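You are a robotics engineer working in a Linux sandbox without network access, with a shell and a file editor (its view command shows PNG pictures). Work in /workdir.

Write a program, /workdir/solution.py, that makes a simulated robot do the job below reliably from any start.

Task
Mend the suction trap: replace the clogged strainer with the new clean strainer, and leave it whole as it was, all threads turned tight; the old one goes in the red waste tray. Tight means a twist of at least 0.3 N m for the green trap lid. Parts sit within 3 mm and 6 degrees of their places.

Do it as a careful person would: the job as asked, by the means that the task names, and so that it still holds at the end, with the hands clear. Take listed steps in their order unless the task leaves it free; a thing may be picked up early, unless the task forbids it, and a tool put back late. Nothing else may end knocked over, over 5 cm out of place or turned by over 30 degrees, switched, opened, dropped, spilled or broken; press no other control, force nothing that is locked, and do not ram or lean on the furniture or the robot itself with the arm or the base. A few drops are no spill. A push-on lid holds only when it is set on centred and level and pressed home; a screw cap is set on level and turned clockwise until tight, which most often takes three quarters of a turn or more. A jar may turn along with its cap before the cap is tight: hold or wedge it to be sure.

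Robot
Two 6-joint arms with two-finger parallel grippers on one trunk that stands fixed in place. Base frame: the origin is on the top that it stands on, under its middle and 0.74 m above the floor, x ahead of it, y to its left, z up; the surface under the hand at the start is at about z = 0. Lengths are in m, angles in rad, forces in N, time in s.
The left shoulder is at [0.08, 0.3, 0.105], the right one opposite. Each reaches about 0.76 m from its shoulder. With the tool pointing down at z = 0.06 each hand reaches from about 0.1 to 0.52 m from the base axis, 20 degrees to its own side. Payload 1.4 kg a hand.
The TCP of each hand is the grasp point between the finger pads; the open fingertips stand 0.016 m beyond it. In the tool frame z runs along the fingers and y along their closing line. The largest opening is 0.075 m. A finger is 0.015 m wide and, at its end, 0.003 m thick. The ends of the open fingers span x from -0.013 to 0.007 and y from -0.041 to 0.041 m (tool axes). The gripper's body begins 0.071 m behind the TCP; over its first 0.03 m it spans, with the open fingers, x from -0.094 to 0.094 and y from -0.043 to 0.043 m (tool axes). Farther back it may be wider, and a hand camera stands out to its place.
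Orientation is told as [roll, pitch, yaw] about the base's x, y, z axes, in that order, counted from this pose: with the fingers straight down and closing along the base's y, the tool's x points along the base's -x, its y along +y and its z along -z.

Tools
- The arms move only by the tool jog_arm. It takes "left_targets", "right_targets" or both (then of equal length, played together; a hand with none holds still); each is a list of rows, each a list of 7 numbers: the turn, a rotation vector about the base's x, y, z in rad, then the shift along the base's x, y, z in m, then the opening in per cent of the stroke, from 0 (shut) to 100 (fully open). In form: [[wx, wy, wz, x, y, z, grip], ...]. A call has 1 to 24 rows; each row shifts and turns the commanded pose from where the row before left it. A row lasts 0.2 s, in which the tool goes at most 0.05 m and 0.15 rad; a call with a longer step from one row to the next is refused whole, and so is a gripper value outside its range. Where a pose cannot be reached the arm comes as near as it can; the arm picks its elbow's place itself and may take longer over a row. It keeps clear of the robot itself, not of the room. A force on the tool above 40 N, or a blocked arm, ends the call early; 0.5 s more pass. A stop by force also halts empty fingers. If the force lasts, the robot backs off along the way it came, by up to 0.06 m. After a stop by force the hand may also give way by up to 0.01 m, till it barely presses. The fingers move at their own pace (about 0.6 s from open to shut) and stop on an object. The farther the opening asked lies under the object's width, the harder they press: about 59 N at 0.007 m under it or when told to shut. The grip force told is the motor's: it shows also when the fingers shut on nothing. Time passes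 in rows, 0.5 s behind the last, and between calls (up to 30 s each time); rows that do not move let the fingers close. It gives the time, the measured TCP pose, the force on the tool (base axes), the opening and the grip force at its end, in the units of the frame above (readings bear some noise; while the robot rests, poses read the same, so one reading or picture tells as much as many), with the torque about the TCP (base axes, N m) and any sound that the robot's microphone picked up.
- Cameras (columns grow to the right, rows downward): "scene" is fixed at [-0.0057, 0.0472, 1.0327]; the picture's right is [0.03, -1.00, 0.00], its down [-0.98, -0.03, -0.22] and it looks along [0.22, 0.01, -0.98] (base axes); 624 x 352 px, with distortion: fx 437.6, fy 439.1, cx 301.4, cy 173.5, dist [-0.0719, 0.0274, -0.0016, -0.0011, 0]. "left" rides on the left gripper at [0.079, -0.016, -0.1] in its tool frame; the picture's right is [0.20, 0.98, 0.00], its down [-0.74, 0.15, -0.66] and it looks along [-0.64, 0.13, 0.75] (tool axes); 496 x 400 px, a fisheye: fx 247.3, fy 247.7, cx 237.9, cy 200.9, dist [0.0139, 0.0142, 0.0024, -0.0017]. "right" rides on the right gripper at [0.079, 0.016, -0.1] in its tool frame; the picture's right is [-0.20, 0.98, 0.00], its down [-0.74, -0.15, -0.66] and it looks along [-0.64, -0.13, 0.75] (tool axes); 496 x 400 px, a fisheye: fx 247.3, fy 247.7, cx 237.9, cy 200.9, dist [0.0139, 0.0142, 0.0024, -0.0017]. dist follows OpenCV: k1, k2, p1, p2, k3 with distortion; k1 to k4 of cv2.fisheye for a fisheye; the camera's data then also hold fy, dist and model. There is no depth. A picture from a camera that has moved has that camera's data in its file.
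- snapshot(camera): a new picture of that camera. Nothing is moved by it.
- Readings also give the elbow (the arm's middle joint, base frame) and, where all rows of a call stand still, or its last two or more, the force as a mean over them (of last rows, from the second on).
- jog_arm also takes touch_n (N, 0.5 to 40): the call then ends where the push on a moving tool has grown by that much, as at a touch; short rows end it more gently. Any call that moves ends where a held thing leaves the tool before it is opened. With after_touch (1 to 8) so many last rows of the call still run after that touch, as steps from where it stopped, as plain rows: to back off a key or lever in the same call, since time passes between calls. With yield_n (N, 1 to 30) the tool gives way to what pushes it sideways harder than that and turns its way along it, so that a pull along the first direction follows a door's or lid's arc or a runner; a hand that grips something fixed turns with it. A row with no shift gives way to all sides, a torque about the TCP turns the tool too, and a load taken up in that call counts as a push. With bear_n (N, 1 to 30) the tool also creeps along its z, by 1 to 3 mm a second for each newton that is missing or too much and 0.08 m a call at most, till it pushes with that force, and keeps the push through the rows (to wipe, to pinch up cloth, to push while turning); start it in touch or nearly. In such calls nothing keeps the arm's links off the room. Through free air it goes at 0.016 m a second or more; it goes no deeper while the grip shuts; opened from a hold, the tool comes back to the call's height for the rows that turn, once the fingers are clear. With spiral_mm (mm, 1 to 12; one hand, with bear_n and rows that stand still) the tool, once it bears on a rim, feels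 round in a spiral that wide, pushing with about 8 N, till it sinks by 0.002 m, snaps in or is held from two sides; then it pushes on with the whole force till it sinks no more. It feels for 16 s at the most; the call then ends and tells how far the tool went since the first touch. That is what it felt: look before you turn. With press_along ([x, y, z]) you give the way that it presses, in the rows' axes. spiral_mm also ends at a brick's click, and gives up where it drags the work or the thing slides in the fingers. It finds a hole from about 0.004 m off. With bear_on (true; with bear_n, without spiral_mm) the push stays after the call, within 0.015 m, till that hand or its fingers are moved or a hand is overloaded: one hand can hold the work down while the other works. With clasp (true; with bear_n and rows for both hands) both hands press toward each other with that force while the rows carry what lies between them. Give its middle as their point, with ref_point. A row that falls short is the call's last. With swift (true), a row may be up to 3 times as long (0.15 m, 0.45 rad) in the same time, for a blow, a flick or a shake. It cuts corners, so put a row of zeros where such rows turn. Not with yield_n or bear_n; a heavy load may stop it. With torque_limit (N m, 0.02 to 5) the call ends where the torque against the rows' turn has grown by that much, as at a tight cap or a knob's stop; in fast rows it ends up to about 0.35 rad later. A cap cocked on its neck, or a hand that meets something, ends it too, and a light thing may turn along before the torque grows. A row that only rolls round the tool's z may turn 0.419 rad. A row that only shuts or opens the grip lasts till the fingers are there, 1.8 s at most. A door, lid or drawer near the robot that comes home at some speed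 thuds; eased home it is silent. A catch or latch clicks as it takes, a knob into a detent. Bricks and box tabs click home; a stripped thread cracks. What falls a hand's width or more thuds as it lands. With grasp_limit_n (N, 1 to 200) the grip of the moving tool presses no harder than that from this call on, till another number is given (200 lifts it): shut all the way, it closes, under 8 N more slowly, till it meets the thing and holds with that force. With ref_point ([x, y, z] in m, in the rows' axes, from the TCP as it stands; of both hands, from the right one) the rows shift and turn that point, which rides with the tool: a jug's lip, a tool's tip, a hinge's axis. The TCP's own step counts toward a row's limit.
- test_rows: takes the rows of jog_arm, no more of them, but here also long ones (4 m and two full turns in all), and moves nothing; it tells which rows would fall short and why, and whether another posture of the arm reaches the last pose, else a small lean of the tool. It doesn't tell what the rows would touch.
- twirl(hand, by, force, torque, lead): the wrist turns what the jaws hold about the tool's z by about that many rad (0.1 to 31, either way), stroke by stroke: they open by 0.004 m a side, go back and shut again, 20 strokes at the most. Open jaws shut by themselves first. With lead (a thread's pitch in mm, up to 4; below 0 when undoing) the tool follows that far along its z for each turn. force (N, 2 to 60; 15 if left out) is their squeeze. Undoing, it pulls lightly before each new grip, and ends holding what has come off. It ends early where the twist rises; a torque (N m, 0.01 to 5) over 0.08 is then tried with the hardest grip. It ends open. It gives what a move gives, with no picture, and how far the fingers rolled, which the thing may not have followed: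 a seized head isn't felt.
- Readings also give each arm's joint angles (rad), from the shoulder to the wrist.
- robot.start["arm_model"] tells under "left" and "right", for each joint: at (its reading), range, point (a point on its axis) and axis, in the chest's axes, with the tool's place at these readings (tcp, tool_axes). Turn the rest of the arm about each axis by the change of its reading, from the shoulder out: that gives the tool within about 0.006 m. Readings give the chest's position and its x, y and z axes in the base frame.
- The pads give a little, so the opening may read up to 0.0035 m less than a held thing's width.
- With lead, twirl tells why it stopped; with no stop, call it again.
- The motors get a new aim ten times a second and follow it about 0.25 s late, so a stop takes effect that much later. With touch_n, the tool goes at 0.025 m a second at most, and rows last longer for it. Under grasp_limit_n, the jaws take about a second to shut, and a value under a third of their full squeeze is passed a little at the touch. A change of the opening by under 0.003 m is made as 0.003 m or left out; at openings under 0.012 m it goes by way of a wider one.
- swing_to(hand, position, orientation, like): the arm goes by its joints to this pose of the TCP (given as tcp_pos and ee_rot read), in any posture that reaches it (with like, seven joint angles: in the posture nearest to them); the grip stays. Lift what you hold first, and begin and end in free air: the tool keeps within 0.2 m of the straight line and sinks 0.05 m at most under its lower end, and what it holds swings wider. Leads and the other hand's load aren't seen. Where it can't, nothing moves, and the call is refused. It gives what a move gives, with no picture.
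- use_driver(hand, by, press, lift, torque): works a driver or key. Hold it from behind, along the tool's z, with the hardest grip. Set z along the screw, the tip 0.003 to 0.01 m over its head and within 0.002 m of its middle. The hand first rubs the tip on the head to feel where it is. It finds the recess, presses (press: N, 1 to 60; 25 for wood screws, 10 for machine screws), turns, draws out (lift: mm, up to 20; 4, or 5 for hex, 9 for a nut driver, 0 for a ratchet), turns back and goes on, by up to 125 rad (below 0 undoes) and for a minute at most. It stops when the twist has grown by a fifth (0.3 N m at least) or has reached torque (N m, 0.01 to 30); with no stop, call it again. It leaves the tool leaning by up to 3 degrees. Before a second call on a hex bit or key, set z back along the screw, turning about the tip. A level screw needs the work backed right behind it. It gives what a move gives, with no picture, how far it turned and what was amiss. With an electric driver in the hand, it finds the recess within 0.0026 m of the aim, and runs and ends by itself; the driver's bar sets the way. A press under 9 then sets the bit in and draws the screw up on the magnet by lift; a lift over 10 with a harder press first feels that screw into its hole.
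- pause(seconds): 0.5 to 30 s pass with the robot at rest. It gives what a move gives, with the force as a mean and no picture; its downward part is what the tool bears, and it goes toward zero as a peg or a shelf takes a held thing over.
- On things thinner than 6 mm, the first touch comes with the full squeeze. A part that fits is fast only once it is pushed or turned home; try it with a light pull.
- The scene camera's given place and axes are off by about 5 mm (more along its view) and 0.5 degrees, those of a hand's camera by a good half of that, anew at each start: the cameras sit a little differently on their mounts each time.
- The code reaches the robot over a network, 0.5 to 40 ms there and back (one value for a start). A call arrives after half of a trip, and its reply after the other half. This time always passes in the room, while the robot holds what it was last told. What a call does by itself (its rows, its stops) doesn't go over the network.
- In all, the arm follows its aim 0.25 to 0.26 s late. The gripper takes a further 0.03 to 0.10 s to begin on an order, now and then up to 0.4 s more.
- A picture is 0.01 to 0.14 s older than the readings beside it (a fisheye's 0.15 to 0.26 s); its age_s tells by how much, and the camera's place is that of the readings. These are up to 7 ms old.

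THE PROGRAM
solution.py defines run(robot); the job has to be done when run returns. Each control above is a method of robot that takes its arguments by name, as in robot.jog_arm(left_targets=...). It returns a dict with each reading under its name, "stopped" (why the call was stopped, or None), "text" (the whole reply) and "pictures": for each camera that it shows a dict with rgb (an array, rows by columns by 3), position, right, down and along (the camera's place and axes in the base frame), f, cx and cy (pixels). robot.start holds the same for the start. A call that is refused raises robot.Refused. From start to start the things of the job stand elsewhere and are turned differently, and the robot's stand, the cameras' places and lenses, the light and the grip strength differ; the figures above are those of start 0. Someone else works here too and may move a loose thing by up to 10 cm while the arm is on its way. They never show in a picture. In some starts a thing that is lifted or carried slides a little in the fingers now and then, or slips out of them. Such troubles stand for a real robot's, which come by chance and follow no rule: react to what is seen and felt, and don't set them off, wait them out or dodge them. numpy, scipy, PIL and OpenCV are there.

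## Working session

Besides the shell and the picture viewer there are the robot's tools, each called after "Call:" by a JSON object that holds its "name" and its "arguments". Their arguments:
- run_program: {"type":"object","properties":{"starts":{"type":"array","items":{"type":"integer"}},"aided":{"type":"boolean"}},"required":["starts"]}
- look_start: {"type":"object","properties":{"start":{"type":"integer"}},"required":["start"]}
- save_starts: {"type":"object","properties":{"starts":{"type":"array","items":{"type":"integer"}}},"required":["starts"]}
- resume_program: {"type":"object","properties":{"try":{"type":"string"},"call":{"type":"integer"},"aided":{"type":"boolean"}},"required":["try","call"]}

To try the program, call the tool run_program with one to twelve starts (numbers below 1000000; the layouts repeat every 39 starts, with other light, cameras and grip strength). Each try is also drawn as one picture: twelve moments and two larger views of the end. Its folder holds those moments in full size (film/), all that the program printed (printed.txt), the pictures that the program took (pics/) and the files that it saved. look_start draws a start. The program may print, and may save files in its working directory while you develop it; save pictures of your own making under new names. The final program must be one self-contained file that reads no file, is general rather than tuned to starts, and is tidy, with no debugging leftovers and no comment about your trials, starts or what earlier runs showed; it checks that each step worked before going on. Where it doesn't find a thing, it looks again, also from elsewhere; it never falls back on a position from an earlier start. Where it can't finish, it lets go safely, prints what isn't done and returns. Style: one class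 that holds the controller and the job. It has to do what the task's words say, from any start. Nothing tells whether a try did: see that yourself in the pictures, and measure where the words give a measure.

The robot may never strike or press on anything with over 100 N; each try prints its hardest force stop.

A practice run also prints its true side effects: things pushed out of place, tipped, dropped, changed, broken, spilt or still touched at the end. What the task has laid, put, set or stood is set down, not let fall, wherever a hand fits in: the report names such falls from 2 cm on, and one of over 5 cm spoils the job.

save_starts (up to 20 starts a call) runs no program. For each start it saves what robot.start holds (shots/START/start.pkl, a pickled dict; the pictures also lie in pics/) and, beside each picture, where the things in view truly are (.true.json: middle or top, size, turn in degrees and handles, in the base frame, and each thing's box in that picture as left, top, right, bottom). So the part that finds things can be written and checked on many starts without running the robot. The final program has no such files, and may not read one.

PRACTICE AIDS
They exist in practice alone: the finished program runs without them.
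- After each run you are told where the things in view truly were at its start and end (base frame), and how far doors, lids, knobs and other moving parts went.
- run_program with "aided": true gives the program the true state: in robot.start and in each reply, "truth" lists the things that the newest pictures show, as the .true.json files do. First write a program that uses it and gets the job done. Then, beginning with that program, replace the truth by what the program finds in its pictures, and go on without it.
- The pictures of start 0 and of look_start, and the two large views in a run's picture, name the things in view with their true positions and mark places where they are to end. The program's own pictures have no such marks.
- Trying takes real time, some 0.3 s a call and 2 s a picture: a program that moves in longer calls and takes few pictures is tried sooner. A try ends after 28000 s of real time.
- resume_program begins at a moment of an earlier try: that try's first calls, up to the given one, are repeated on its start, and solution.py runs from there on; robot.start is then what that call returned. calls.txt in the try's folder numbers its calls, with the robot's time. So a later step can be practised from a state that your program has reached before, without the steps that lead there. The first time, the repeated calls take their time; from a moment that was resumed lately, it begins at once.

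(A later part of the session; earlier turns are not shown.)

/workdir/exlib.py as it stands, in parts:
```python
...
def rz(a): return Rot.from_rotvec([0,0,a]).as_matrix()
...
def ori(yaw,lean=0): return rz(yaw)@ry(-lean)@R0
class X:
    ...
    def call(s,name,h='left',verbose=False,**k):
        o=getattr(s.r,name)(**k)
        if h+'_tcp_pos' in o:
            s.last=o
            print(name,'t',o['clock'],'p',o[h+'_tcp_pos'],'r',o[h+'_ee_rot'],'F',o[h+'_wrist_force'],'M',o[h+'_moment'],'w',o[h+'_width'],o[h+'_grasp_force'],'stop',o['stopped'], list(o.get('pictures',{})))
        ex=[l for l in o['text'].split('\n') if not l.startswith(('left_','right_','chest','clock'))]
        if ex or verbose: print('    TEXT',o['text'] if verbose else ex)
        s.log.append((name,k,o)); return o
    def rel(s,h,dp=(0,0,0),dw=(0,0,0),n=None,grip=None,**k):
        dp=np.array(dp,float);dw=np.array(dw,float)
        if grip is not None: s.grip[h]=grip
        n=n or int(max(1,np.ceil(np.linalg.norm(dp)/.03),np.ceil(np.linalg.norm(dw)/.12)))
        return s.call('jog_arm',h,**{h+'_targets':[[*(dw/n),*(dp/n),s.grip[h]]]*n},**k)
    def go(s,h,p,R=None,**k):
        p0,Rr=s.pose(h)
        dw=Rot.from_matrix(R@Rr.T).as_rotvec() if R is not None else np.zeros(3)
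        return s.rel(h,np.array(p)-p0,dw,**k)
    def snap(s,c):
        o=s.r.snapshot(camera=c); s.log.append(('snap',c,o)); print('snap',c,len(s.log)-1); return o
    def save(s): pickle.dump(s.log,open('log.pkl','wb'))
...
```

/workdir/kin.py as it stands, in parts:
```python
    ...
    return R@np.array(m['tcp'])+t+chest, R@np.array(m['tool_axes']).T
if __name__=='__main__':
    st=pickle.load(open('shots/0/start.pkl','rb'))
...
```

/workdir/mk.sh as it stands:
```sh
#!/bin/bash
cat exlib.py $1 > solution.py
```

```bash
cd /workdir; ls runs/004_start0 runs/004_start0/pics; head -c 3500 runs/004_start0/printed.txt; cat runs/004_start0/calls.txt | cut -c1-200; cat > mont.py <<'E'
import sys,cv2,numpy as np,glob
def mont(files,out,cols=3,sc=1.0):
    ims=[]
    for f in files:
        im=cv2.imread(f); im=cv2.resize(im,None,fx=sc,fy=sc,interpolation=cv2.INTER_CUBIC if sc>1 else cv2.INTER_AREA)
        cv2.putText(im,f.split('/')[-1][:-4],(5,im.shape[0]-8),0,.6,(0,255,255),2); ims.append(im)
    H=max(i.shape[0] for i in ims);W=max(i.shape[1] for i in ims)
    ims=[cv2.copyMakeBorder(i,0,H-i.shape[0],0,W-i.shape[1],0) for i in ims]
    while len(ims)%cols: ims.append(np.zeros_like(ims[0]))
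    cv2.imwrite(out,np.vstack([np.hstack(ims[i:i+cols]) for i in range(0,len(ims),cols)]))
if __name__=='__main__':
    mont(sys.argv[3:],'viz/m.png',int(sys.argv[1]),float(sys.argv[2]))
E
python3 mont.py 3 1 runs/004_start0/pics/*left.png
```

```text
runs/004_start0:
calls.txt
film
film.png
log.pkl
pics
printed.txt
solution.py

runs/004_start0/pics:
000_left.json
000_left.png
000_right.json
000_right.png
000_scene.json
000_scene.png
006_left.json
006_left.png
010_left.json
010_left.png
011_scene.json
011_scene.png
013_left.json
013_left.png
014_scene.json
014_scene.png
016_left.json
016_left.png
019_left.json
019_left.png
020_scene.json
020_scene.png
<class 'list'> [{'name': 'suction trap', 'centre': [0.194, 0.05, 0.049], 'size': [0.17, 0.14, 0.098], 'yaw': -58.0, 'tilt': 0, 'foot_top_z': [0.0, 0.098]}, {'name': 'clean strainer', 'centre': [0.321, 0.261, 0.04], 'size': [0.06, 0.06, 0.079], 'yaw': 38.0, 'tilt': 0, 'foot_top_z': [0.0, 0.079]}, {'name': 'green tr
jog_arm t 1.1 p [0.3472, 0.294, 0.1677] r [-0.012, -0.025, 0.001] F [3.9, 0.7, 3.2] M [-0.01, -0.1, 0.01] w 0.075 0.0 stop None []
    TEXT clock: 1.1
left_tcp_pos: [0.3472, 0.294, 0.1677]
left_ee_rot: [-0.012, -0.025, 0.001]
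left_wrist_force: [3.9, 0.7, 3.2]
left_moment: [-0.01, -0.1, 0.01]
left_width: 0.075
left_grasp_force: 0.0
left_joint angles: [0.012, 0.218, 0.0, 1.408, 1.489, 1.559, 0.014]
left_elbow: [0.1371, 0.2991, 0.363]
right_tcp_pos: [0.3982, -0.2941, 0.1239]
right_ee_rot: [0.01, 0.012, -0.002]
right_wrist_force: [-0.4, -0.5, -0.2]
right_moment: [0.02, 0.02, -0.04]
right_width: 0.075
right_grasp_force: 0.0
right_joint angles: [0.01, 0.445, 0.0, 1.286, 1.424, 1.559, 0.012]
right_elbow: [0.1939, -0.2993, 0.3429]
left joints allow a turn about the tool's z of: [2.094, -2.094]
chest position: [-0.0002, -0.0001, 0.1048]
chest axes: [[1.0, 0.0, 0.0], [0.0, 1.0, 0.0], [0.0, 0.0, 1.0]]
jog_arm t 2.1 p [0.344, 0.2939, 0.1677] r [-0.012, -0.012, 0.002] F [4.5, -0.5, 2.6] M [0.02, -0.05, 0.03] w 0.075 0.1 stop None []
    TEXT ["left joints allow a turn about the tool's z of: [2.094, -2.094]"]
jog_arm t 3.0 p [0.344, 0.2939, 0.1677] r [-0.012, -0.012, 0.002] F [4.8, 0.4, 2.4] M [-0.02, -0.02, 0.05] w 0.075 0.1 stop None []
    TEXT ["left joints allow a turn about the tool's z of: [2.094, -2.094]"]
jog_arm t 5.5 p [0.187, 0.0502, 0.1699] r [-0.014, -0.007, -1.063] F [-2.9, 3.7, -2.1] M [-0.03, 0.01, 0.02] w 0.075 0.1 stop None []
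    TEXT ["left joints allow a turn about the tool's z of: [2.094, -2.094]"]
snap left 4
taken dict_keys(['stopped', 'text', 'taken', 'truth', 'pictures'])
jog_arm t 6.2 p [0.1905, 0.0497, 0.1694] r [0.001, 0.0, -1.082] F [-3.1, 5.1, -3.3] M [-0.06, 0.03, 0.05] w 0.075 0.0 stop None []
    TEXT ["left joints allow a turn about the tool's z of: [0.0, 0.0]"]
jog_arm t 6.9 p [0.1941, 0.0494, 0.1697] r [0.003, 0.0, -1.089] F [-3.4, 5.4, -3.8] M [-0.09, 0.04, 0.06] w 0.075 0.2 stop None []
    TEXT ["left joints allow a turn about the tool's z of: [0.0, 0.0]"]
jog_arm t 7.7 p [0.1959, 0.0507, 0.1697] r [0.003, 0.0, -1.082] F [-2.6, 3.2, -2.8] M [-0.05, 0.0, -0.01] w 0.075 0.0 stop None []
    TEXT ["left joints allow a turn about the tool's z of: [0.0, 0.0]"]
snap left 8
snap scene 9
jog_arm t 8.6 p [0.1936, 0.0536, 0.1333] r [0.004, 0.033, -1.082] F [0.6, -1.5, 1.6] M [0.06, 0.07, -0.01] w 0.075 0.1 stop None []
    TEXT ["left joints allow a turn about the tool's z of: [2.094, -2.094]"]
snap left 11
snap scene 12
jog_arm t 11.6 p [0.1896, 0.0459, 0.13] r [-0.033, 0.012, -1.077] F [-0.9, -1.6, 2.5] M [-0.09, 0.05, -0.07] w 0.0437 15.8 stop None []
    TEXT ["left joints allow a turn about the tool's z of: [2.094, -2.094]"]
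snap left 14
twirl t 86.1 p [0.1865, 0.0455, 0.1281] r [0.036, 0.006, 1.082] F [0.1, 0.5, 0.0] M [0.05, 0.09, -0.05] w 0.0749 0.1 stop None []
    TEXT clock: 86.1
left_tcp_pos: [0.1865, 0.0455, 0.1281]
left_ee_rot: [0.036, 0.006, 1.082]
left_wrist_force: [0.1, 0.5, 0.0]
left_mean force: [-0.66, 0.55, 0.39]
left_moment: [0.05, 0.09, -0.05]
left_width: 0.0749
left_grasp_force: 0.1
left_joint angles: [0.958, -0.016, 0.0, 1.831, 1.356, 1.55, 2.04]
left_elbow: [0.0691, 0.2869, 0.3691]
rig1 1.1 s jog_arm
2 2.1 s jog_arm
3 3.0 s jog_arm
4 5.5 s jog_arm
5 5.5 s snapshot
6 6.2 s jog_arm
7 6.9 s jog_arm
8 7.7 s jog_arm
9 7.7 s snapshot
10 7.7 s snapshot
11 8.6 s jog_arm
12 8.6 s snapshot
13 8.6 s snapshot
14 11.6 s jog_arm
15 11.6 s snapshot
16 86.1 s twirl
17 86.1 s snapshot
18 86.1 s snapshot
```

View /workdir/viz/m.png

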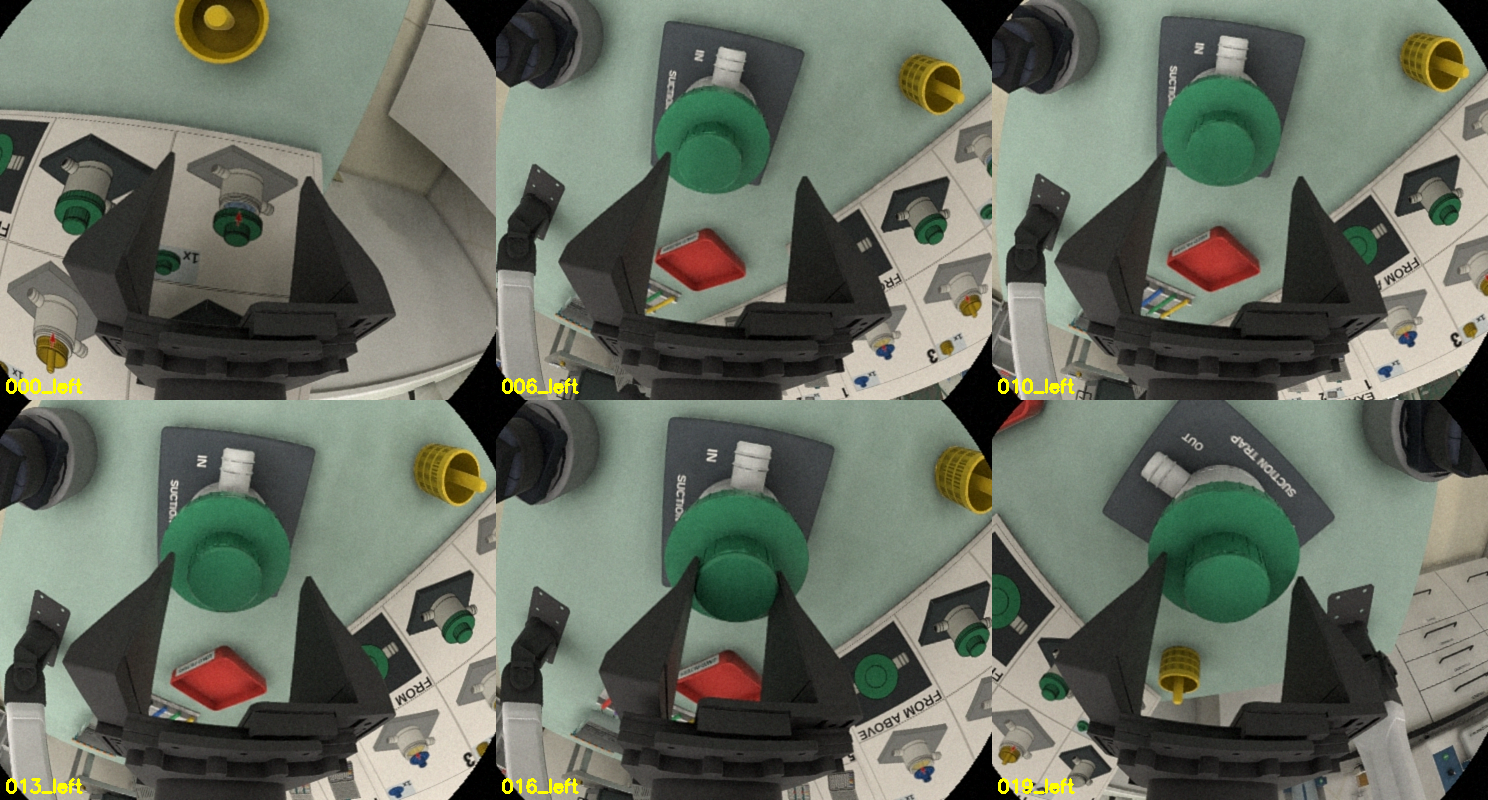

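```bash
cd /workdir; sed -i "s/if ex or verbose/ex=[l for l in ex if 'joints allow' not in l]\n        if ex or verbose/" exlib.py; cat >> exlib.py <<'E'
def show(o,names=('lid','strainer','trap','blue')):
    for t in o['truth']:
        if any(n in t['name'] for n in names) and 'cassette' not in t['name'] and 'mirror' not in t['name']: print('   TRUE',t)
E
cat > e2.py <<'E'
def run(robot):
    x=X(robot); h='left'
    x.rel(h,dw=(0,0,-4.0),n=12)
    x.rel(h,(0,0,-.003))
    x.snap('left')
    x.rel(h,grip=0,grasp_limit_n=40)
    show(x.snap('left'))
    for i in range(8):
        x.rel(h,dp=(0,0,.0003),dw=(0,0,.5),n=3)
        show(x.snap('left'),['lid'])
    x.rel(h,dp=(0,0,.01),n=3)
    show(x.snap('left'))
    x.rel(h,dp=(0,0,.03),n=5,touch_n=15)
    show(x.snap('left'));x.snap('scene')
    x.save()
E
./mk.sh e2.py
```

```text
(no output)
```

Call:
{"name": "resume_program", "arguments": {"try": "004_start0", "call": 16, "aided": true}}

```text
start 0: the program ran to its end; ended at 104 s after 26 calls; force stops 0; side effects: sx lid is still touched; picture: runs/005_start0/film.png
truly, at the start (base frame, m): suction trap middle [0.194, 0.05, 0.049], turned -58.0 degrees; clean strainer middle [0.321, 0.261, 0.04], turned 38.0 degrees; green trap lid middle [0.194, 0.05, 0.107], turned -58.0 degrees; red waste tray top [0.352, -0.165, 0.004], turned -103.0 degrees; yellow probe middle [0.391, -0.382, 0.019], turned -90.0 degrees; green plugger middle [0.359, -0.382, 0.019], turned -90.0 degrees; blue mirror middle [0.327, -0.387, 0.019], turned -90.0 degrees; instrument rest middle [0.31, -0.368, 0.01], turned -90.0 degrees; black spatula middle [0.295, -0.386, 0.019], turned -90.0 degrees; leaflet middle [0.519, 0.173, 0.133], turned -88.0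 degrees; red waste tray middle [0.352, -0.165, 0.014], turned -103.0 degrees; purple burnisher middle [0.263, -0.382, 0.019], turned -90.0 degrees; red scaler middle [0.231, -0.382, 0.019], turned -90.0 degrees; leaflet middle [0.624, -0.28, 0.133], turned -90.0 degrees; large cassette lid middle [0.437, -0.61, 0.125], turned to 112.0 degrees (shut 0.0, open 112.0); large steel cassette middle [0.31, -0.61, 0.018], turned -90.0 degrees
truly, at the end (base frame, m): suction trap middle [0.199, 0.058, 0.051], turned -64.0 degrees; clean strainer middle [0.321, 0.261, 0.04], turned 38.0 degrees; green trap lid middle [0.2, 0.057, 0.113], turned -104.0 degrees; red waste tray top [0.352, -0.165, 0.004], turned -103.0 degrees; yellow probe middle [0.391, -0.382, 0.019], turned -90.0 degrees; green plugger middle [0.359, -0.382, 0.019], turned -90.0 degrees; blue mirror middle [0.327, -0.387, 0.019], turned -90.0 degrees; instrument rest middle [0.31, -0.368, 0.01], turned -90.0 degrees; black spatula middle [0.295, -0.386, 0.019], turned -90.0 degrees; red waste tray middle [0.352, -0.165, 0.014], turned -103.0 degrees; purple burnisher middle [0.263, -0.382, 0.019], turned -90.0 degrees; red scaler middle [0.231, -0.382, 0.019], turned -90.0 degrees; leaflet middle [0.624, -0.28, 0.133], turned -90.0 degrees; large cassette lid middle [0.437, -0.61, 0.125], turned to 112.0 degrees (shut 0.0, open 112.0); leaflet middle [0.519, 0.173, 0.133], turned -88.0 degrees; large steel cassette middle [0.31, -0.61, 0.018], turned -90.0 degrees
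truly, parts that move: large cassette lid turns from 0 (shut) to 112 (open) degrees: 112 at the start, 112 to 112 on the way, 112 at the end
yaw': 166.0, 'tilt': 0, 'foot_top_z': [0.088, 0.131]}
jog_arm t 98.7 p [0.1825, 0.0437, 0.1259] r [0.01, 0.056, -0.002] F [0.7, 1.3, 0.2] M [-1.33, 0.21, -0.07] w 0.0433 38.0 stop None []
snap left 16
   TRUE {'name': 'green trap lid', 'centre': [0.194, 0.05, 0.11], 'size': [0.088, 0.088, 0.043], 'yaw': -167.0, 'tilt': 0, 'foot_top_z': [0.088, 0.131]}
jog_arm t 99.8 p [0.184, 0.0402, 0.1272] r [0.019, 0.037, 0.497] F [-0.8, 0.1, 0.2] M [-1.24, -0.37, -0.06] w 0.0434 37.6 stop None []
snap left 18
   TRUE {'name': 'green trap lid', 'centre': [0.194, 0.05, 0.11], 'size': [0.088, 0.088, 0.043], 'yaw': -138.0, 'tilt': 0, 'foot_top_z': [0.089, 0.132]}
jog_arm t 100.9 p [0.1861, 0.0375, 0.1284] r [0.019, 0.035, 1.007] F [0.5, -2.8, 1.4] M [-0.38, -0.47, -0.05] w 0.0434 37.4 stop None []
snap left 20
   TRUE {'name': 'green trap lid', 'centre': [0.194, 0.05, 0.11], 'size': [0.088, 0.088, 0.043], 'yaw': -108.0, 'tilt': 0, 'foot_top_z': [0.089, 0.132]}
jog_arm t 102.1 p [0.1861, 0.0379, 0.1286] r [0.024, 0.031, 1.053] F [-3.8, 2.2, -5.6] M [-0.73, -0.73, -0.1] w 0.0434 37.5 stop None []
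snap left 22
   TRUE {'name': 'suction trap', 'centre': [0.194, 0.05, 0.049], 'size': [0.17, 0.14, 0.098], 'yaw': -58.0, 'tilt': 0, 'foot_top_z': [0.0, 0.098]}
   TRUE {'name': 'clean strainer', 'centre': [0.321, 0.261, 0.04], 'size': [0.06, 0.06, 0.079], 'yaw': 38.0, 'tilt': 0, 'foot_top_z': [0.0, 0.079]}
   TRUE {'name': 'green trap lid', 'centre': [0.194, 0.05, 0.11], 'size': [0.088, 0.088, 0.043], 'yaw': -106.0, 'tilt': 0, 'foot_top_z': [0.089, 0.132]}
jog_arm t 103.8 p [0.1917, 0.0417, 0.1305] r [0.037, -0.026, 1.063] F [-0.8, -0.1, 0.1] M [-0.88, -0.89, 0.15] w 0.0433 37.6 stop stopped in row 5 (left hand): the force on the tool changed by as much as was asked; the commanded pose now lies on the row's line, as far along as the tool got []
    TEXT ["stopped in row 5 (left hand): the force on the tool changed by as much as was asked; the commanded pose now lies on the row's line, as far along as the tool got"]
snap left 24
   TRUE {'name': 'suction trap', 'centre': [0.199, 0.058, 0.051], 'size': [0.17, 0.14, 0.098], 'yaw': -64.0, 'tilt': 2, 'foot_top_z': [0.0, 0.102]}
   TRUE {'name': 'clean strainer', 'centre': [0.321, 0.261, 0.04], 'size': [0.06, 0.06, 0.079], 'yaw': 38.0, 'tilt': 0, 'foot_top_z': [0.0, 0.079]}
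   TRUE {'name': 'green trap lid', 'centre': [0.2, 0.057, 0.113], 'size': [0.088, 0.088, 0.043], 'yaw': -104.0, 'tilt': 2, 'foot_top_z': [0.089, 0.136]}
snap scene 25
```

```bash
cd /workdir; cut -c1-190 runs/005_start0/printed.txt | head -24;  python3 mont.py 4 .8 runs/005_start0/pics/*left.png
```

```text
jog_arm t 89.0 p [0.1929, 0.0506, 0.1266] r [0.003, 0.016, -2.793] F [2.7, -2.9, 3.7] M [0.05, -0.02, 0.09] w 0.0748 0.0 stop None []
jog_arm t 89.7 p [0.1941, 0.0472, 0.1262] r [0.009, 0.018, -2.888] F [1.6, -3.4, 3.4] M [-0.03, 0.0, 0.08] w 0.0748 0.0 stop None []
snap left 2
jog_arm t 91.7 p [0.1943, 0.0424, 0.1255] r [0.031, 0.012, -2.895] F [0.7, -0.4, 1.4] M [-0.08, 0.06, -0.01] w 0.0428 35.1 stop None []
snap left 4
   TRUE {'name': 'suction trap', 'centre': [0.194, 0.05, 0.049], 'size': [0.17, 0.14, 0.098], 'yaw': -58.0, 'tilt': 0, 'foot_top_z': [0.0, 0.098]}
   TRUE {'name': 'clean strainer', 'centre': [0.321, 0.261, 0.04], 'size': [0.06, 0.06, 0.079], 'yaw': 38.0, 'tilt': 0, 'foot_top_z': [0.0, 0.079]}
   TRUE {'name': 'green trap lid', 'centre': [0.194, 0.05, 0.108], 'size': [0.088, 0.088, 0.043], 'yaw': 29.0, 'tilt': 0, 'foot_top_z': [0.086, 0.129]}
jog_arm t 92.9 p [0.1929, 0.0457, 0.1247] r [0.033, 0.01, -2.454] F [0.5, 4.7, 0.3] M [0.24, 0.42, -0.11] w 0.0428 35.1 stop None []
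snap left 6
   TRUE {'name': 'green trap lid', 'centre': [0.194, 0.051, 0.108], 'size': [0.088, 0.088, 0.043], 'yaw': 54.0, 'tilt': 0, 'foot_top_z': [0.087, 0.13]}
jog_arm t 94.1 p [0.1909, 0.0487, 0.1241] r [0.023, 0.009, -1.962] F [0.3, 3.9, 0.3] M [0.33, 0.56, -0.1] w 0.0428 34.5 stop None []
snap left 8
   TRUE {'name': 'green trap lid', 'centre': [0.194, 0.051, 0.108], 'size': [0.088, 0.088, 0.043], 'yaw': 82.0, 'tilt': 0, 'foot_top_z': [0.087, 0.13]}
jog_arm t 95.3 p [0.1882, 0.0497, 0.1242] r [0.01, 0.008, -1.482] F [-0.7, 4.8, 0.4] M [0.1, 0.64, -0.13] w 0.0428 34.6 stop None []
snap left 10
   TRUE {'name': 'green trap lid', 'centre': [0.194, 0.05, 0.109], 'size': [0.088, 0.088, 0.043], 'yaw': 110.0, 'tilt': 0, 'foot_top_z': [0.087, 0.13]}
jog_arm t 96.4 p [0.1851, 0.0493, 0.1242] r [-0.002, 0.018, -0.979] F [-2.0, 7.1, -2.4] M [-0.52, 0.46, -0.14] w 0.0428 34.4 stop None []
snap left 12
   TRUE {'name': 'green trap lid', 'centre': [0.194, 0.05, 0.109], 'size': [0.088, 0.088, 0.043], 'yaw': 138.0, 'tilt': 0, 'foot_top_z': [0.088, 0.131]}
jog_arm t 97.5 p [0.183, 0.0466, 0.1249] r [-0.001, 0.045, -0.495] F [1.2, 1.5, -0.6] M [-1.11, 0.53, -0.08] w 0.043 35.5 stop None []
snap left 14
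   TRUE {'name': 'green trap lid', 'centre': [0.194, 0.05, 0.11], 'size': [0.088, 0.088, 0.043], 'yaw': 166.0, 'tilt': 0, 'foot_top_z': [0.088, 0.131]}
jog_arm t 98.7 p [0.1825, 0.0437, 0.1259] r [0.01, 0.056, -0.002] F [0.7, 1.3, 0.2] M [-1.33, 0.21, -0.07] w 0.0433 38.0 stop None []
```

View /workdir/viz/m.png

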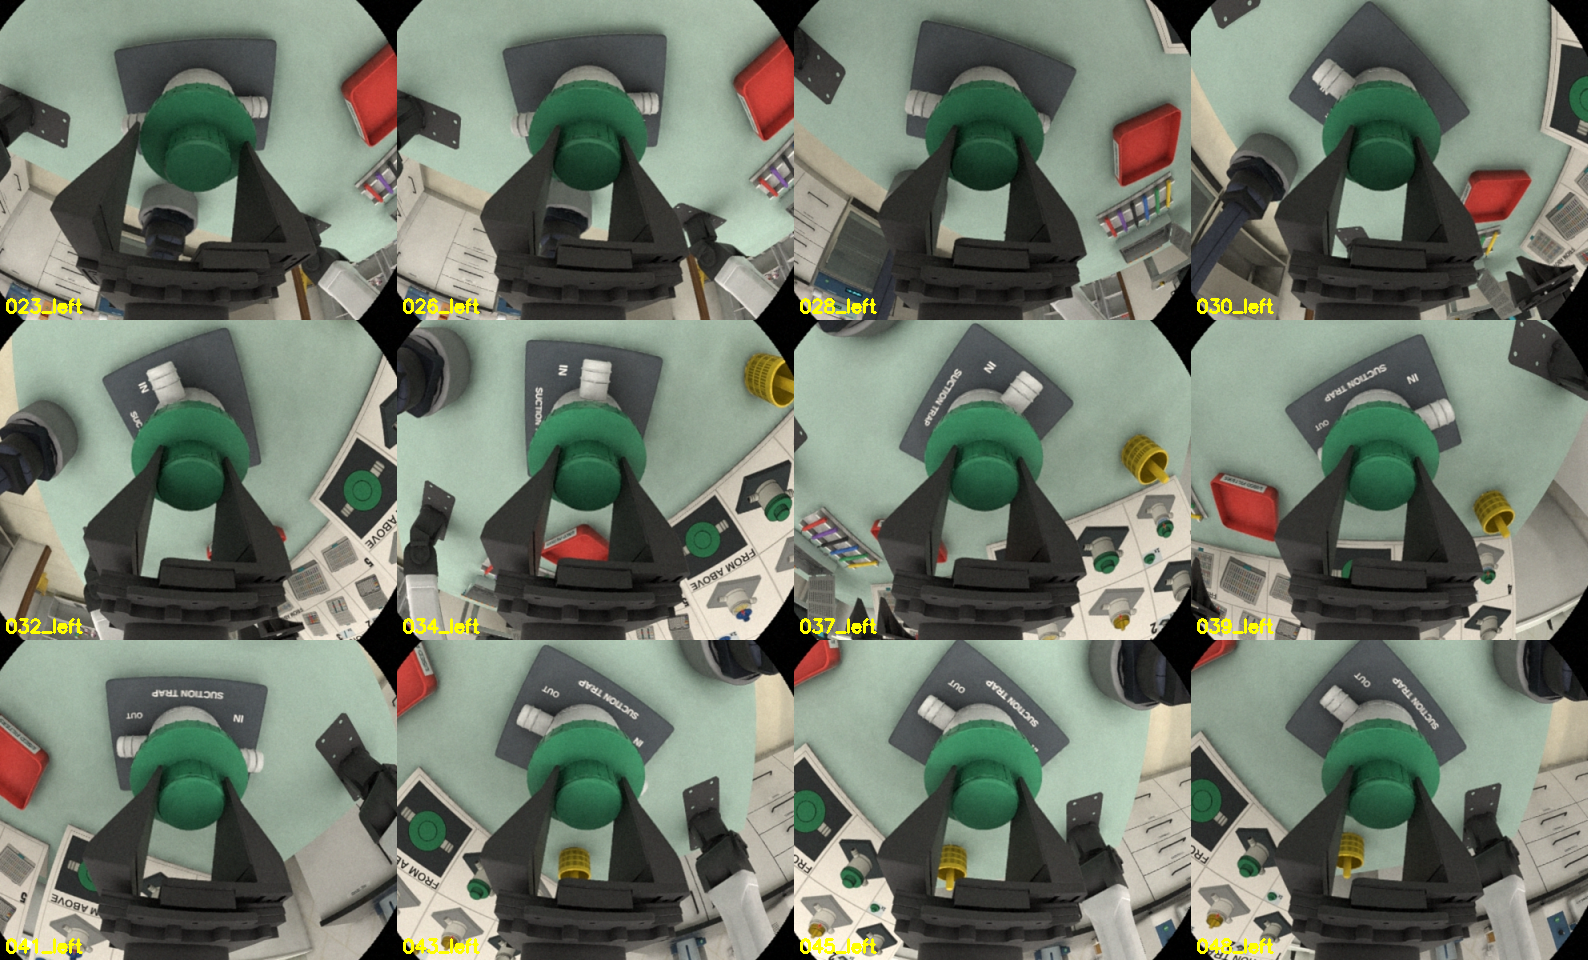

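```bash
cd /workdir; tail -12 runs/005_start0/calls.txt; cat >> exlib.py <<'E'
def brief(o,names=('lid','strainer','trap','blue')):
    for t in o['truth']:
        if 'centre' in t and any(n in t['name'] for n in names) and 'cassette' not in t['name'] and 'mirror' not in t['name']: print('   TRUE',t['name'],t['centre'],t['yaw'],t['tilt'],t['foot_top_z'])
E
cat > e3.py <<'E'
def run(robot):
    x=X(robot); h='left'
    x.rel(h,grip=100)
    x.rel(h,dw=(0,0,-3.9),n=12)
    x.snap('left')
    x.rel(h,grip=0,grasp_limit_n=40)
    x.rel(h,dp=(0,0,.003))
    for i in range(7):
        x.rel(h,dp=(0,0,.001),dw=(0,0,.55),n=3)
        brief(x.snap('left'),['lid'])
    x.rel(h,dp=(0,0,.01),n=3)
    brief(x.snap('left'))
    x.rel(h,dp=(0,0,.03),n=5,touch_n=8)
    show(x.snap('left'));x.snap('scene')
    x.save()
E
./mk.sh e3.py
```

```text
31 97.5 s snapshot
32 98.7 s jog_arm
33 98.7 s snapshot
34 99.8 s jog_arm
35 99.8 s snapshot
36 100.9 s jog_arm
37 100.9 s snapshot
38 102.1 s jog_arm
39 102.1 s snapshot
40 103.8 s jog_arm
41 103.9 s snapshot
42 103.9 s snapshot
```

Call:
{"name": "resume_program", "arguments": {"try": "005_start0", "call": 37, "aided": true}}

```text
start 0: the program ran to its end; ended at 118 s after 24 calls; force stops 0; side effects: sx lid is still touched; picture: runs/006_start0/film.png
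truly, at the start (base frame, m): suction trap middle [0.194, 0.05, 0.049], turned -58.0 degrees; clean strainer middle [0.321, 0.261, 0.04], turned 38.0 degrees; green trap lid middle [0.194, 0.05, 0.107], turned -58.0 degrees; red waste tray top [0.352, -0.165, 0.004], turned -103.0 degrees; yellow probe middle [0.391, -0.382, 0.019], turned -90.0 degrees; green plugger middle [0.359, -0.382, 0.019], turned -90.0 degrees; blue mirror middle [0.327, -0.387, 0.019], turned -90.0 degrees; instrument rest middle [0.31, -0.368, 0.01], turned -90.0 degrees; black spatula middle [0.295, -0.386, 0.019], turned -90.0 degrees; leaflet middle [0.519, 0.173, 0.133], turned -88.0 degrees; red waste tray middle [0.352, -0.165, 0.014], turned -103.0 degrees; purple burnisher middle [0.263, -0.382, 0.019], turned -90.0 degrees; red scaler middle [0.231, -0.382, 0.019], turned -90.0 degrees; leaflet middle [0.624, -0.28, 0.133], turned -90.0 degrees; large cassette lid middle [0.437, -0.61, 0.125], turned to 112.0 degrees (shut 0.0, open 112.0); large steel cassette middle [0.31, -0.61, 0.018], turned -90.0 degrees
truly, at the end (base frame, m): suction trap middle [0.195, 0.054, 0.049], turned -60.0 degrees; clean strainer middle [0.321, 0.261, 0.04], turned 38.0 degrees; green trap lid middle [0.195, 0.054, 0.112], turned 46.0 degrees; red waste tray top [0.352, -0.165, 0.004], turned -103.0 degrees; yellow probe middle [0.391, -0.382, 0.019], turned -90.0 degrees; green plugger middle [0.359, -0.382, 0.019], turned -90.0 degrees; blue mirror middle [0.327, -0.387, 0.019], turned -90.0 degrees; instrument rest middle [0.31, -0.368, 0.01], turned -90.0 degrees; black spatula middle [0.295, -0.386, 0.019], turned -90.0 degrees; red waste tray middle [0.352, -0.165, 0.014], turned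 -103.0 degrees; purple burnisher middle [0.263, -0.382, 0.019], turned -90.0 degrees; red scaler middle [0.231, -0.382, 0.019], turned -90.0 degrees; leaflet middle [0.624, -0.28, 0.133], turned -90.0 degrees; large cassette lid middle [0.437, -0.61, 0.125], turned to 112.0 degrees (shut 0.0, open 112.0); leaflet middle [0.519, 0.173, 0.133], turned -88.0 degrees; large steel cassette middle [0.31, -0.61, 0.018], turned -90.0 degrees
truly, parts that move: large cassette lid turns from 0 (shut) to 112 (open) degrees: 112 at the start, 112 to 112 on the way, 112 at the end
-4.8] M [-0.05, 0.27, -0.08] w 0.0431 33.6 stop None []
snap left 8
   TRUE green trap lid [0.194, 0.05, 0.11] -117.0 0 [0.089, 0.132]
jog_arm t 110.6 p [0.1868, 0.0502, 0.1269] r [0.007, 0.023, -1.236] F [-2.1, 6.0, -6.9] M [-0.22, 0.4, -0.13] w 0.0431 34.1 stop None []
snap left 10
   TRUE green trap lid [0.194, 0.05, 0.111] -85.0 0 [0.089, 0.132]
jog_arm t 111.9 p [0.1844, 0.0483, 0.1277] r [0.009, 0.037, -0.651] F [-2.1, 3.5, -3.0] M [-0.72, 0.36, -0.12] w 0.0431 34.1 stop None []
snap left 12
   TRUE green trap lid [0.194, 0.05, 0.111] -52.0 0 [0.089, 0.133]
jog_arm t 113.0 p [0.1838, 0.0451, 0.1292] r [0.025, 0.05, -0.148] F [1.3, -0.2, -1.6] M [-1.04, 0.15, -0.08] w 0.0434 36.0 stop None []
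snap left 14
   TRUE green trap lid [0.194, 0.05, 0.111] -23.0 0 [0.09, 0.133]
jog_arm t 114.2 p [0.1837, 0.0419, 0.1301] r [0.033, 0.028, 0.4] F [0.3, -1.3, -2.4] M [-0.92, -0.19, -0.09] w 0.0435 37.1 stop None []
snap left 16
   TRUE green trap lid [0.194, 0.05, 0.112] 9.0 0 [0.09, 0.133]
jog_arm t 115.3 p [0.186, 0.0383, 0.1311] r [0.037, 0.021, 0.958] F [0.4, -4.0, -1.6] M [-0.29, -0.25, -0.07] w 0.0435 36.9 stop None []
snap left 18
   TRUE green trap lid [0.194, 0.05, 0.112] 42.0 0 [0.091, 0.134]
jog_arm t 116.5 p [0.1863, 0.0384, 0.1313] r [0.04, 0.018, 1.007] F [-2.9, 1.7, -8.4] M [-0.71, -0.66, -0.08] w 0.0435 36.7 stop None []
snap left 20
   TRUE suction trap [0.194, 0.05, 0.049] -58.0 0 [0.0, 0.098]
   TRUE clean strainer [0.321, 0.261, 0.04] 38.0 0 [0.0, 0.079]
   TRUE green trap lid [0.194, 0.05, 0.112] 45.0 0 [0.091, 0.134]
jog_arm t 117.7 p [0.1872, 0.0401, 0.1309] r [0.038, -0.007, 1.01] F [-2.0, 0.9, 0.1] M [-0.75, -0.96, 0.15] w 0.0435 37.3 stop stopped in row 3 (left hand): the force on the tool changed by as much as was asked; the commanded pose now lies on the row's line, as far along as the tool got []
    TEXT ["stopped in row 3 (left hand): the force on the tool changed by as much as was asked; the commanded pose now lies on the row's line, as far along as the tool got"]
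snap left 22
   TRUE {'name': 'suction trap', 'centre': [0.195, 0.054, 0.049], 'size': [0.17, 0.14, 0.098], 'yaw': -60.0, 'tilt': 0, 'foot_top_z': [0.0, 0.098]}
   TRUE {'name': 'clean strainer', 'centre': [0.321, 0.261, 0.04], 'size': [0.06, 0.06, 0.079], 'yaw': 38.0, 'tilt': 0, 'foot_top_z': [0.0, 0.079]}
   TRUE {'name': 'green trap lid', 'centre': [0.195, 0.054, 0.112], 'size': [0.088, 0.088, 0.043], 'yaw': 46.0, 'tilt': 0, 'foot_top_z': [0.091, 0.134]}
snap scene 23
```

Call:
{"name": "resume_program", "arguments": {"try": "006_start0", "call": 56, "aided": true}}

```text
start 0: the program ran to its end; ended at 132 s after 24 calls; force stops 0; side effects: sx lid is still touched; picture: runs/007_start0/film.png
truly, at the start (base frame, m): suction trap middle [0.194, 0.05, 0.049], turned -58.0 degrees; clean strainer middle [0.321, 0.261, 0.04], turned 38.0 degrees; green trap lid middle [0.194, 0.05, 0.107], turned -58.0 degrees; red waste tray top [0.352, -0.165, 0.004], turned -103.0 degrees; yellow probe middle [0.391, -0.382, 0.019], turned -90.0 degrees; green plugger middle [0.359, -0.382, 0.019], turned -90.0 degrees; blue mirror middle [0.327, -0.387, 0.019], turned -90.0 degrees; instrument rest middle [0.31, -0.368, 0.01], turned -90.0 degrees; black spatula middle [0.295, -0.386, 0.019], turned -90.0 degrees; leaflet middle [0.519, 0.173, 0.133], turned -88.0 degrees; red waste tray middle [0.352, -0.165, 0.014], turned -103.0 degrees; purple burnisher middle [0.263, -0.382, 0.019], turned -90.0 degrees; red scaler middle [0.231, -0.382, 0.019], turned -90.0 degrees; leaflet middle [0.624, -0.28, 0.133], turned -90.0 degrees; large cassette lid middle [0.437, -0.61, 0.125], turned to 112.0 degrees (shut 0.0, open 112.0); large steel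 cassette middle [0.31, -0.61, 0.018], turned -90.0 degrees
truly, at the end (base frame, m): suction trap middle [0.194, 0.05, 0.049], turned -58.0 degrees; clean strainer middle [0.321, 0.261, 0.04], turned 38.0 degrees; blue baffle middle [0.194, 0.052, 0.102], turned -28.0 degrees; green trap lid middle [0.195, 0.056, 0.148], turned -96.0 degrees; red waste tray top [0.352, -0.165, 0.004], turned -103.0 degrees; yellow probe middle [0.391, -0.382, 0.019], turned -90.0 degrees; green plugger middle [0.359, -0.382, 0.019], turned -90.0 degrees; blue mirror middle [0.327, -0.387, 0.019], turned -90.0 degrees; instrument rest middle [0.31, -0.368, 0.01], turned -90.0 degrees; black spatula middle [0.295, -0.386, 0.019], turned -90.0 degrees; red waste tray middle [0.352, -0.165, 0.014], turned -103.0 degrees; purple burnisher middle [0.263, -0.382, 0.019], turned -90.0 degrees; red scaler middle [0.231, -0.382, 0.019], turned -90.0 degrees; leaflet middle [0.624, -0.28, 0.133], turned -90.0 degrees; large cassette lid middle [0.437, -0.61, 0.125], turned to 112.0 degrees (shut 0.0, open 112.0); large steel cassette middle [0.31, -0.61, 0.018], turned -90.0 degrees
truly, parts that move: large cassette lid turns from 0 (shut) to 112 (open) degrees: 112 at the start, 112 to 112 on the way, 112 at the end
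5, 5.4, -6.4] M [-0.09, 0.27, -0.09] w 0.0433 33.0 stop None []
snap left 8
   TRUE green trap lid [0.194, 0.05, 0.113] 103.0 0 [0.091, 0.134]
jog_arm t 125.0 p [0.1882, 0.0475, 0.1408] r [0.012, 0.008, -1.274] F [-3.1, 3.8, -3.7] M [-0.01, 0.05, -0.03] w 0.0433 33.5 stop None []
snap left 10
   TRUE green trap lid [0.194, 0.048, 0.121] 135.0 1 [0.098, 0.144]
jog_arm t 126.1 p [0.1882, 0.0457, 0.1411] r [0.015, 0.005, -0.726] F [-2.9, 3.6, -2.7] M [-0.06, 0.01, -0.06] w 0.0433 34.0 stop None []
snap left 12
   TRUE green trap lid [0.197, 0.048, 0.122] 166.0 3 [0.097, 0.146]
jog_arm t 127.3 p [0.1874, 0.0443, 0.1419] r [0.028, 0.021, -0.181] F [2.0, -4.4, 3.3] M [-0.06, 0.08, -0.07] w 0.0433 33.1 stop None []
snap left 14
   TRUE green trap lid [0.197, 0.051, 0.122] -163.0 4 [0.097, 0.148]
jog_arm t 128.4 p [0.186, 0.0428, 0.1431] r [0.033, 0.016, 0.365] F [1.2, -4.0, 3.0] M [-0.04, 0.0, -0.09] w 0.0433 32.8 stop None []
snap left 16
   TRUE green trap lid [0.195, 0.052, 0.123] -132.0 5 [0.096, 0.149]
jog_arm t 129.5 p [0.1877, 0.0402, 0.1442] r [0.031, 0.016, 0.914] F [1.5, -3.3, 3.4] M [-0.04, -0.01, -0.06] w 0.0433 33.0 stop None []
snap left 18
   TRUE green trap lid [0.195, 0.053, 0.123] -100.0 5 [0.097, 0.149]
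jog_arm t 130.7 p [0.1882, 0.0418, 0.1468] r [0.044, 0.007, 0.977] F [-1.3, 0.9, -3.9] M [-0.11, 0.01, -0.02] w 0.0433 32.9 stop None []
snap left 20
   TRUE suction trap [0.194, 0.05, 0.049] -58.0 0 [0.0, 0.098]
   TRUE clean strainer [0.321, 0.261, 0.04] 38.0 0 [0.0, 0.079]
   TRUE green trap lid [0.195, 0.054, 0.126] -96.0 6 [0.098, 0.153]
jog_arm t 132.2 p [0.1881, 0.0434, 0.1692] r [0.038, 0.005, 0.979] F [-0.8, 1.2, -3.2] M [-0.08, 0.01, -0.05] w 0.0433 33.2 stop None []
    TEXT ['left hand out of reach, approached as far as the arm can: row 4 (row 4: joint 4 at its end (1 is at the shoulder); short by 0.004 m and 0.0 rad)']
snap left 22
   TRUE {'name': 'suction trap', 'centre': [0.194, 0.05, 0.049], 'size': [0.17, 0.14, 0.098], 'yaw': -58.0, 'tilt': 0, 'foot_top_z': [0.0, 0.098]}
   TRUE {'name': 'clean strainer', 'centre': [0.321, 0.261, 0.04], 'size': [0.06, 0.06, 0.079], 'yaw': 38.0, 'tilt': 0, 'foot_top_z': [0.0, 0.079]}
   TRUE {'name': 'blue baffle', 'centre': [0.194, 0.052, 0.102], 'size': [0.06, 0.06, 0.034], 'yaw': -28.0, 'tilt': 0, 'foot_top_z': [0.085, 0.119]}
   TRUE {'name': 'green trap lid', 'centre': [0.195, 0.056, 0.148], 'size': [0.088, 0.088, 0.043], 'yaw': -96.0, 'tilt': 6, 'foot_top_z': [0.121, 0.175]}
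snap scene 23
```

```bash
cd /workdir; tail -8 runs/006_start0/calls.txt;  cut -c1-170 runs/007_start0/printed.txt | grep -v snap
```

```text
54 114.2 s snapshot
55 115.3 s jog_arm
56 115.3 s snapshot
57 116.5 s jog_arm
58 116.5 s snapshot
59 117.7 s jog_arm
60 117.7 s snapshot
61 117.7 s snapshot
jog_arm t 116.2 p [0.1889, 0.0403, 0.1323] r [0.031, 0.005, 1.024] F [1.7, -2.8, 1.5] M [-0.06, 0.03, -0.05] w 0.0746 0.1 stop None []
jog_arm t 119.2 p [0.1918, 0.0491, 0.1345] r [0.005, 0.01, -2.745] F [2.0, -4.0, 1.8] M [0.06, -0.04, 0.03] w 0.0746 0.1 stop None []
jog_arm t 120.9 p [0.1933, 0.0427, 0.1334] r [0.019, 0.009, -2.847] F [1.1, -3.2, 0.3] M [0.0, -0.08, 0.0] w 0.0434 33.8 stop None []
jog_arm t 121.6 p [0.1933, 0.043, 0.1335] r [0.017, 0.009, -2.847] F [0.7, -1.5, -0.5] M [-0.09, -0.08, 0.01] w 0.0434 34.5 stop None []
jog_arm t 122.7 p [0.1924, 0.0459, 0.133] r [0.018, 0.014, -2.379] F [0.9, 4.9, -5.9] M [0.01, 0.25, -0.13] w 0.0433 33.9 stop None []
   TRUE green trap lid [0.194, 0.05, 0.112] 72.0 0 [0.091, 0.134]
jog_arm t 123.9 p [0.1901, 0.0485, 0.1329] r [0.007, 0.019, -1.829] F [-1.5, 5.4, -6.4] M [-0.09, 0.27, -0.09] w 0.0433 33.0 stop None []
   TRUE green trap lid [0.194, 0.05, 0.113] 103.0 0 [0.091, 0.134]
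jog_arm t 125.0 p [0.1882, 0.0475, 0.1408] r [0.012, 0.008, -1.274] F [-3.1, 3.8, -3.7] M [-0.01, 0.05, -0.03] w 0.0433 33.5 stop None []
   TRUE green trap lid [0.194, 0.048, 0.121] 135.0 1 [0.098, 0.144]
jog_arm t 126.1 p [0.1882, 0.0457, 0.1411] r [0.015, 0.005, -0.726] F [-2.9, 3.6, -2.7] M [-0.06, 0.01, -0.06] w 0.0433 34.0 stop None []
   TRUE green trap lid [0.197, 0.048, 0.122] 166.0 3 [0.097, 0.146]
jog_arm t 127.3 p [0.1874, 0.0443, 0.1419] r [0.028, 0.021, -0.181] F [2.0, -4.4, 3.3] M [-0.06, 0.08, -0.07] w 0.0433 33.1 stop None []
   TRUE green trap lid [0.197, 0.051, 0.122] -163.0 4 [0.097, 0.148]
jog_arm t 128.4 p [0.186, 0.0428, 0.1431] r [0.033, 0.016, 0.365] F [1.2, -4.0, 3.0] M [-0.04, 0.0, -0.09] w 0.0433 32.8 stop None []
   TRUE green trap lid [0.195, 0.052, 0.123] -132.0 5 [0.096, 0.149]
jog_arm t 129.5 p [0.1877, 0.0402, 0.1442] r [0.031, 0.016, 0.914] F [1.5, -3.3, 3.4] M [-0.04, -0.01, -0.06] w 0.0433 33.0 stop None []
   TRUE green trap lid [0.195, 0.053, 0.123] -100.0 5 [0.097, 0.149]
jog_arm t 130.7 p [0.1882, 0.0418, 0.1468] r [0.044, 0.007, 0.977] F [-1.3, 0.9, -3.9] M [-0.11, 0.01, -0.02] w 0.0433 32.9 stop None []
   TRUE suction trap [0.194, 0.05, 0.049] -58.0 0 [0.0, 0.098]
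   TRUE clean strainer [0.321, 0.261, 0.04] 38.0 0 [0.0, 0.079]
   TRUE green trap lid [0.195, 0.054, 0.126] -96.0 6 [0.098, 0.153]
jog_arm t 132.2 p [0.1881, 0.0434, 0.1692] r [0.038, 0.005, 0.979] F [-0.8, 1.2, -3.2] M [-0.08, 0.01, -0.05] w 0.0433 33.2 stop None []
    TEXT ['left hand out of reach, approached as far as the arm can: row 4 (row 4: joint 4 at its end (1 is at the shoulder); short by 0.004 m and 0.0 rad)']
   TRUE {'name': 'suction trap', 'centre': [0.194, 0.05, 0.049], 'size': [0.17, 0.14, 0.098], 'yaw': -58.0, 'tilt': 0, 'foot_top_z': [0.0, 0.098]}
   TRUE {'name': 'clean strainer', 'centre': [0.321, 0.261, 0.04], 'size': [0.06, 0.06, 0.079], 'yaw': 38.0, 'tilt': 0, 'foot_top_z': [0.0, 0.079]}
   TRUE {'name': 'blue baffle', 'centre': [0.194, 0.052, 0.102], 'size': [0.06, 0.06, 0.034], 'yaw': -28.0, 'tilt': 0, 'foot_top_z': [0.085, 0.119]}
   TRUE {'name': 'green trap lid', 'centre': [0.195, 0.056, 0.148], 'size': [0.088, 0.088, 0.043], 'yaw': -96.0, 'tilt': 6, 'foot_top_z': [0.121, 0.175]}
```

```bash
cd /workdir; cat > e4.py <<'E'
def run(robot):
    x=X(robot); h='left'
    yaw=np.arctan2(.05-.3,.194-.06)
    x.rel(h,dw=(0,0,-2.0),n=8)
    x.snap('left')
    x.rel(h,dp=(0,0,.03),dw=rz(yaw)@np.array([0,-.2,0]),n=5)
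    brief(x.snap('left'))
    x.rel(h,dp=(.11,.08,0),n=8)
    x.rel(h,dp=(0,0,-.08),dw=rz(yaw)@np.array([0,.2,0]),n=5)
    brief(x.snap('left'))
    x.rel(h,dp=(0,0,-.09),n=10,touch_n=6)
    brief(x.snap('left'))
    x.rel(h,grip=100)
    x.rel(h,dp=(0,0,.04))
    brief(x.snap('left'))
    x.rel(h,dp=(0,0,.07))
    brief(x.snap('left'))
    x.go(h,[.194,.05,.165],ori(yaw))
    brief(x.snap('left'))
    x.go(h,[.194,.05,.165],ori(yaw+1.2))
    brief(x.snap('left'))
    x.go(h,[.194,.05,.14],ori(yaw))
    x.go(h,[.194,.05,.14],ori(yaw))
    brief(x.snap('left'))
    x.go(h,[.190,.046,.12],ori(yaw),grip=60)
    brief(x.snap('left'))
    x.rel(h,grip=0,grasp_limit_n=20)
    brief(x.snap('left'))
    x.rel(h,dp=(0,0,.03),n=4)
    show(x.snap('left'));x.snap('scene')
    x.save()
E
./mk.sh e4.py; tail -3 runs/007_start0/calls.txt
```

```text
78 132.2 s jog_arm
79 132.2 s snapshot
80 132.2 s snapshot
```

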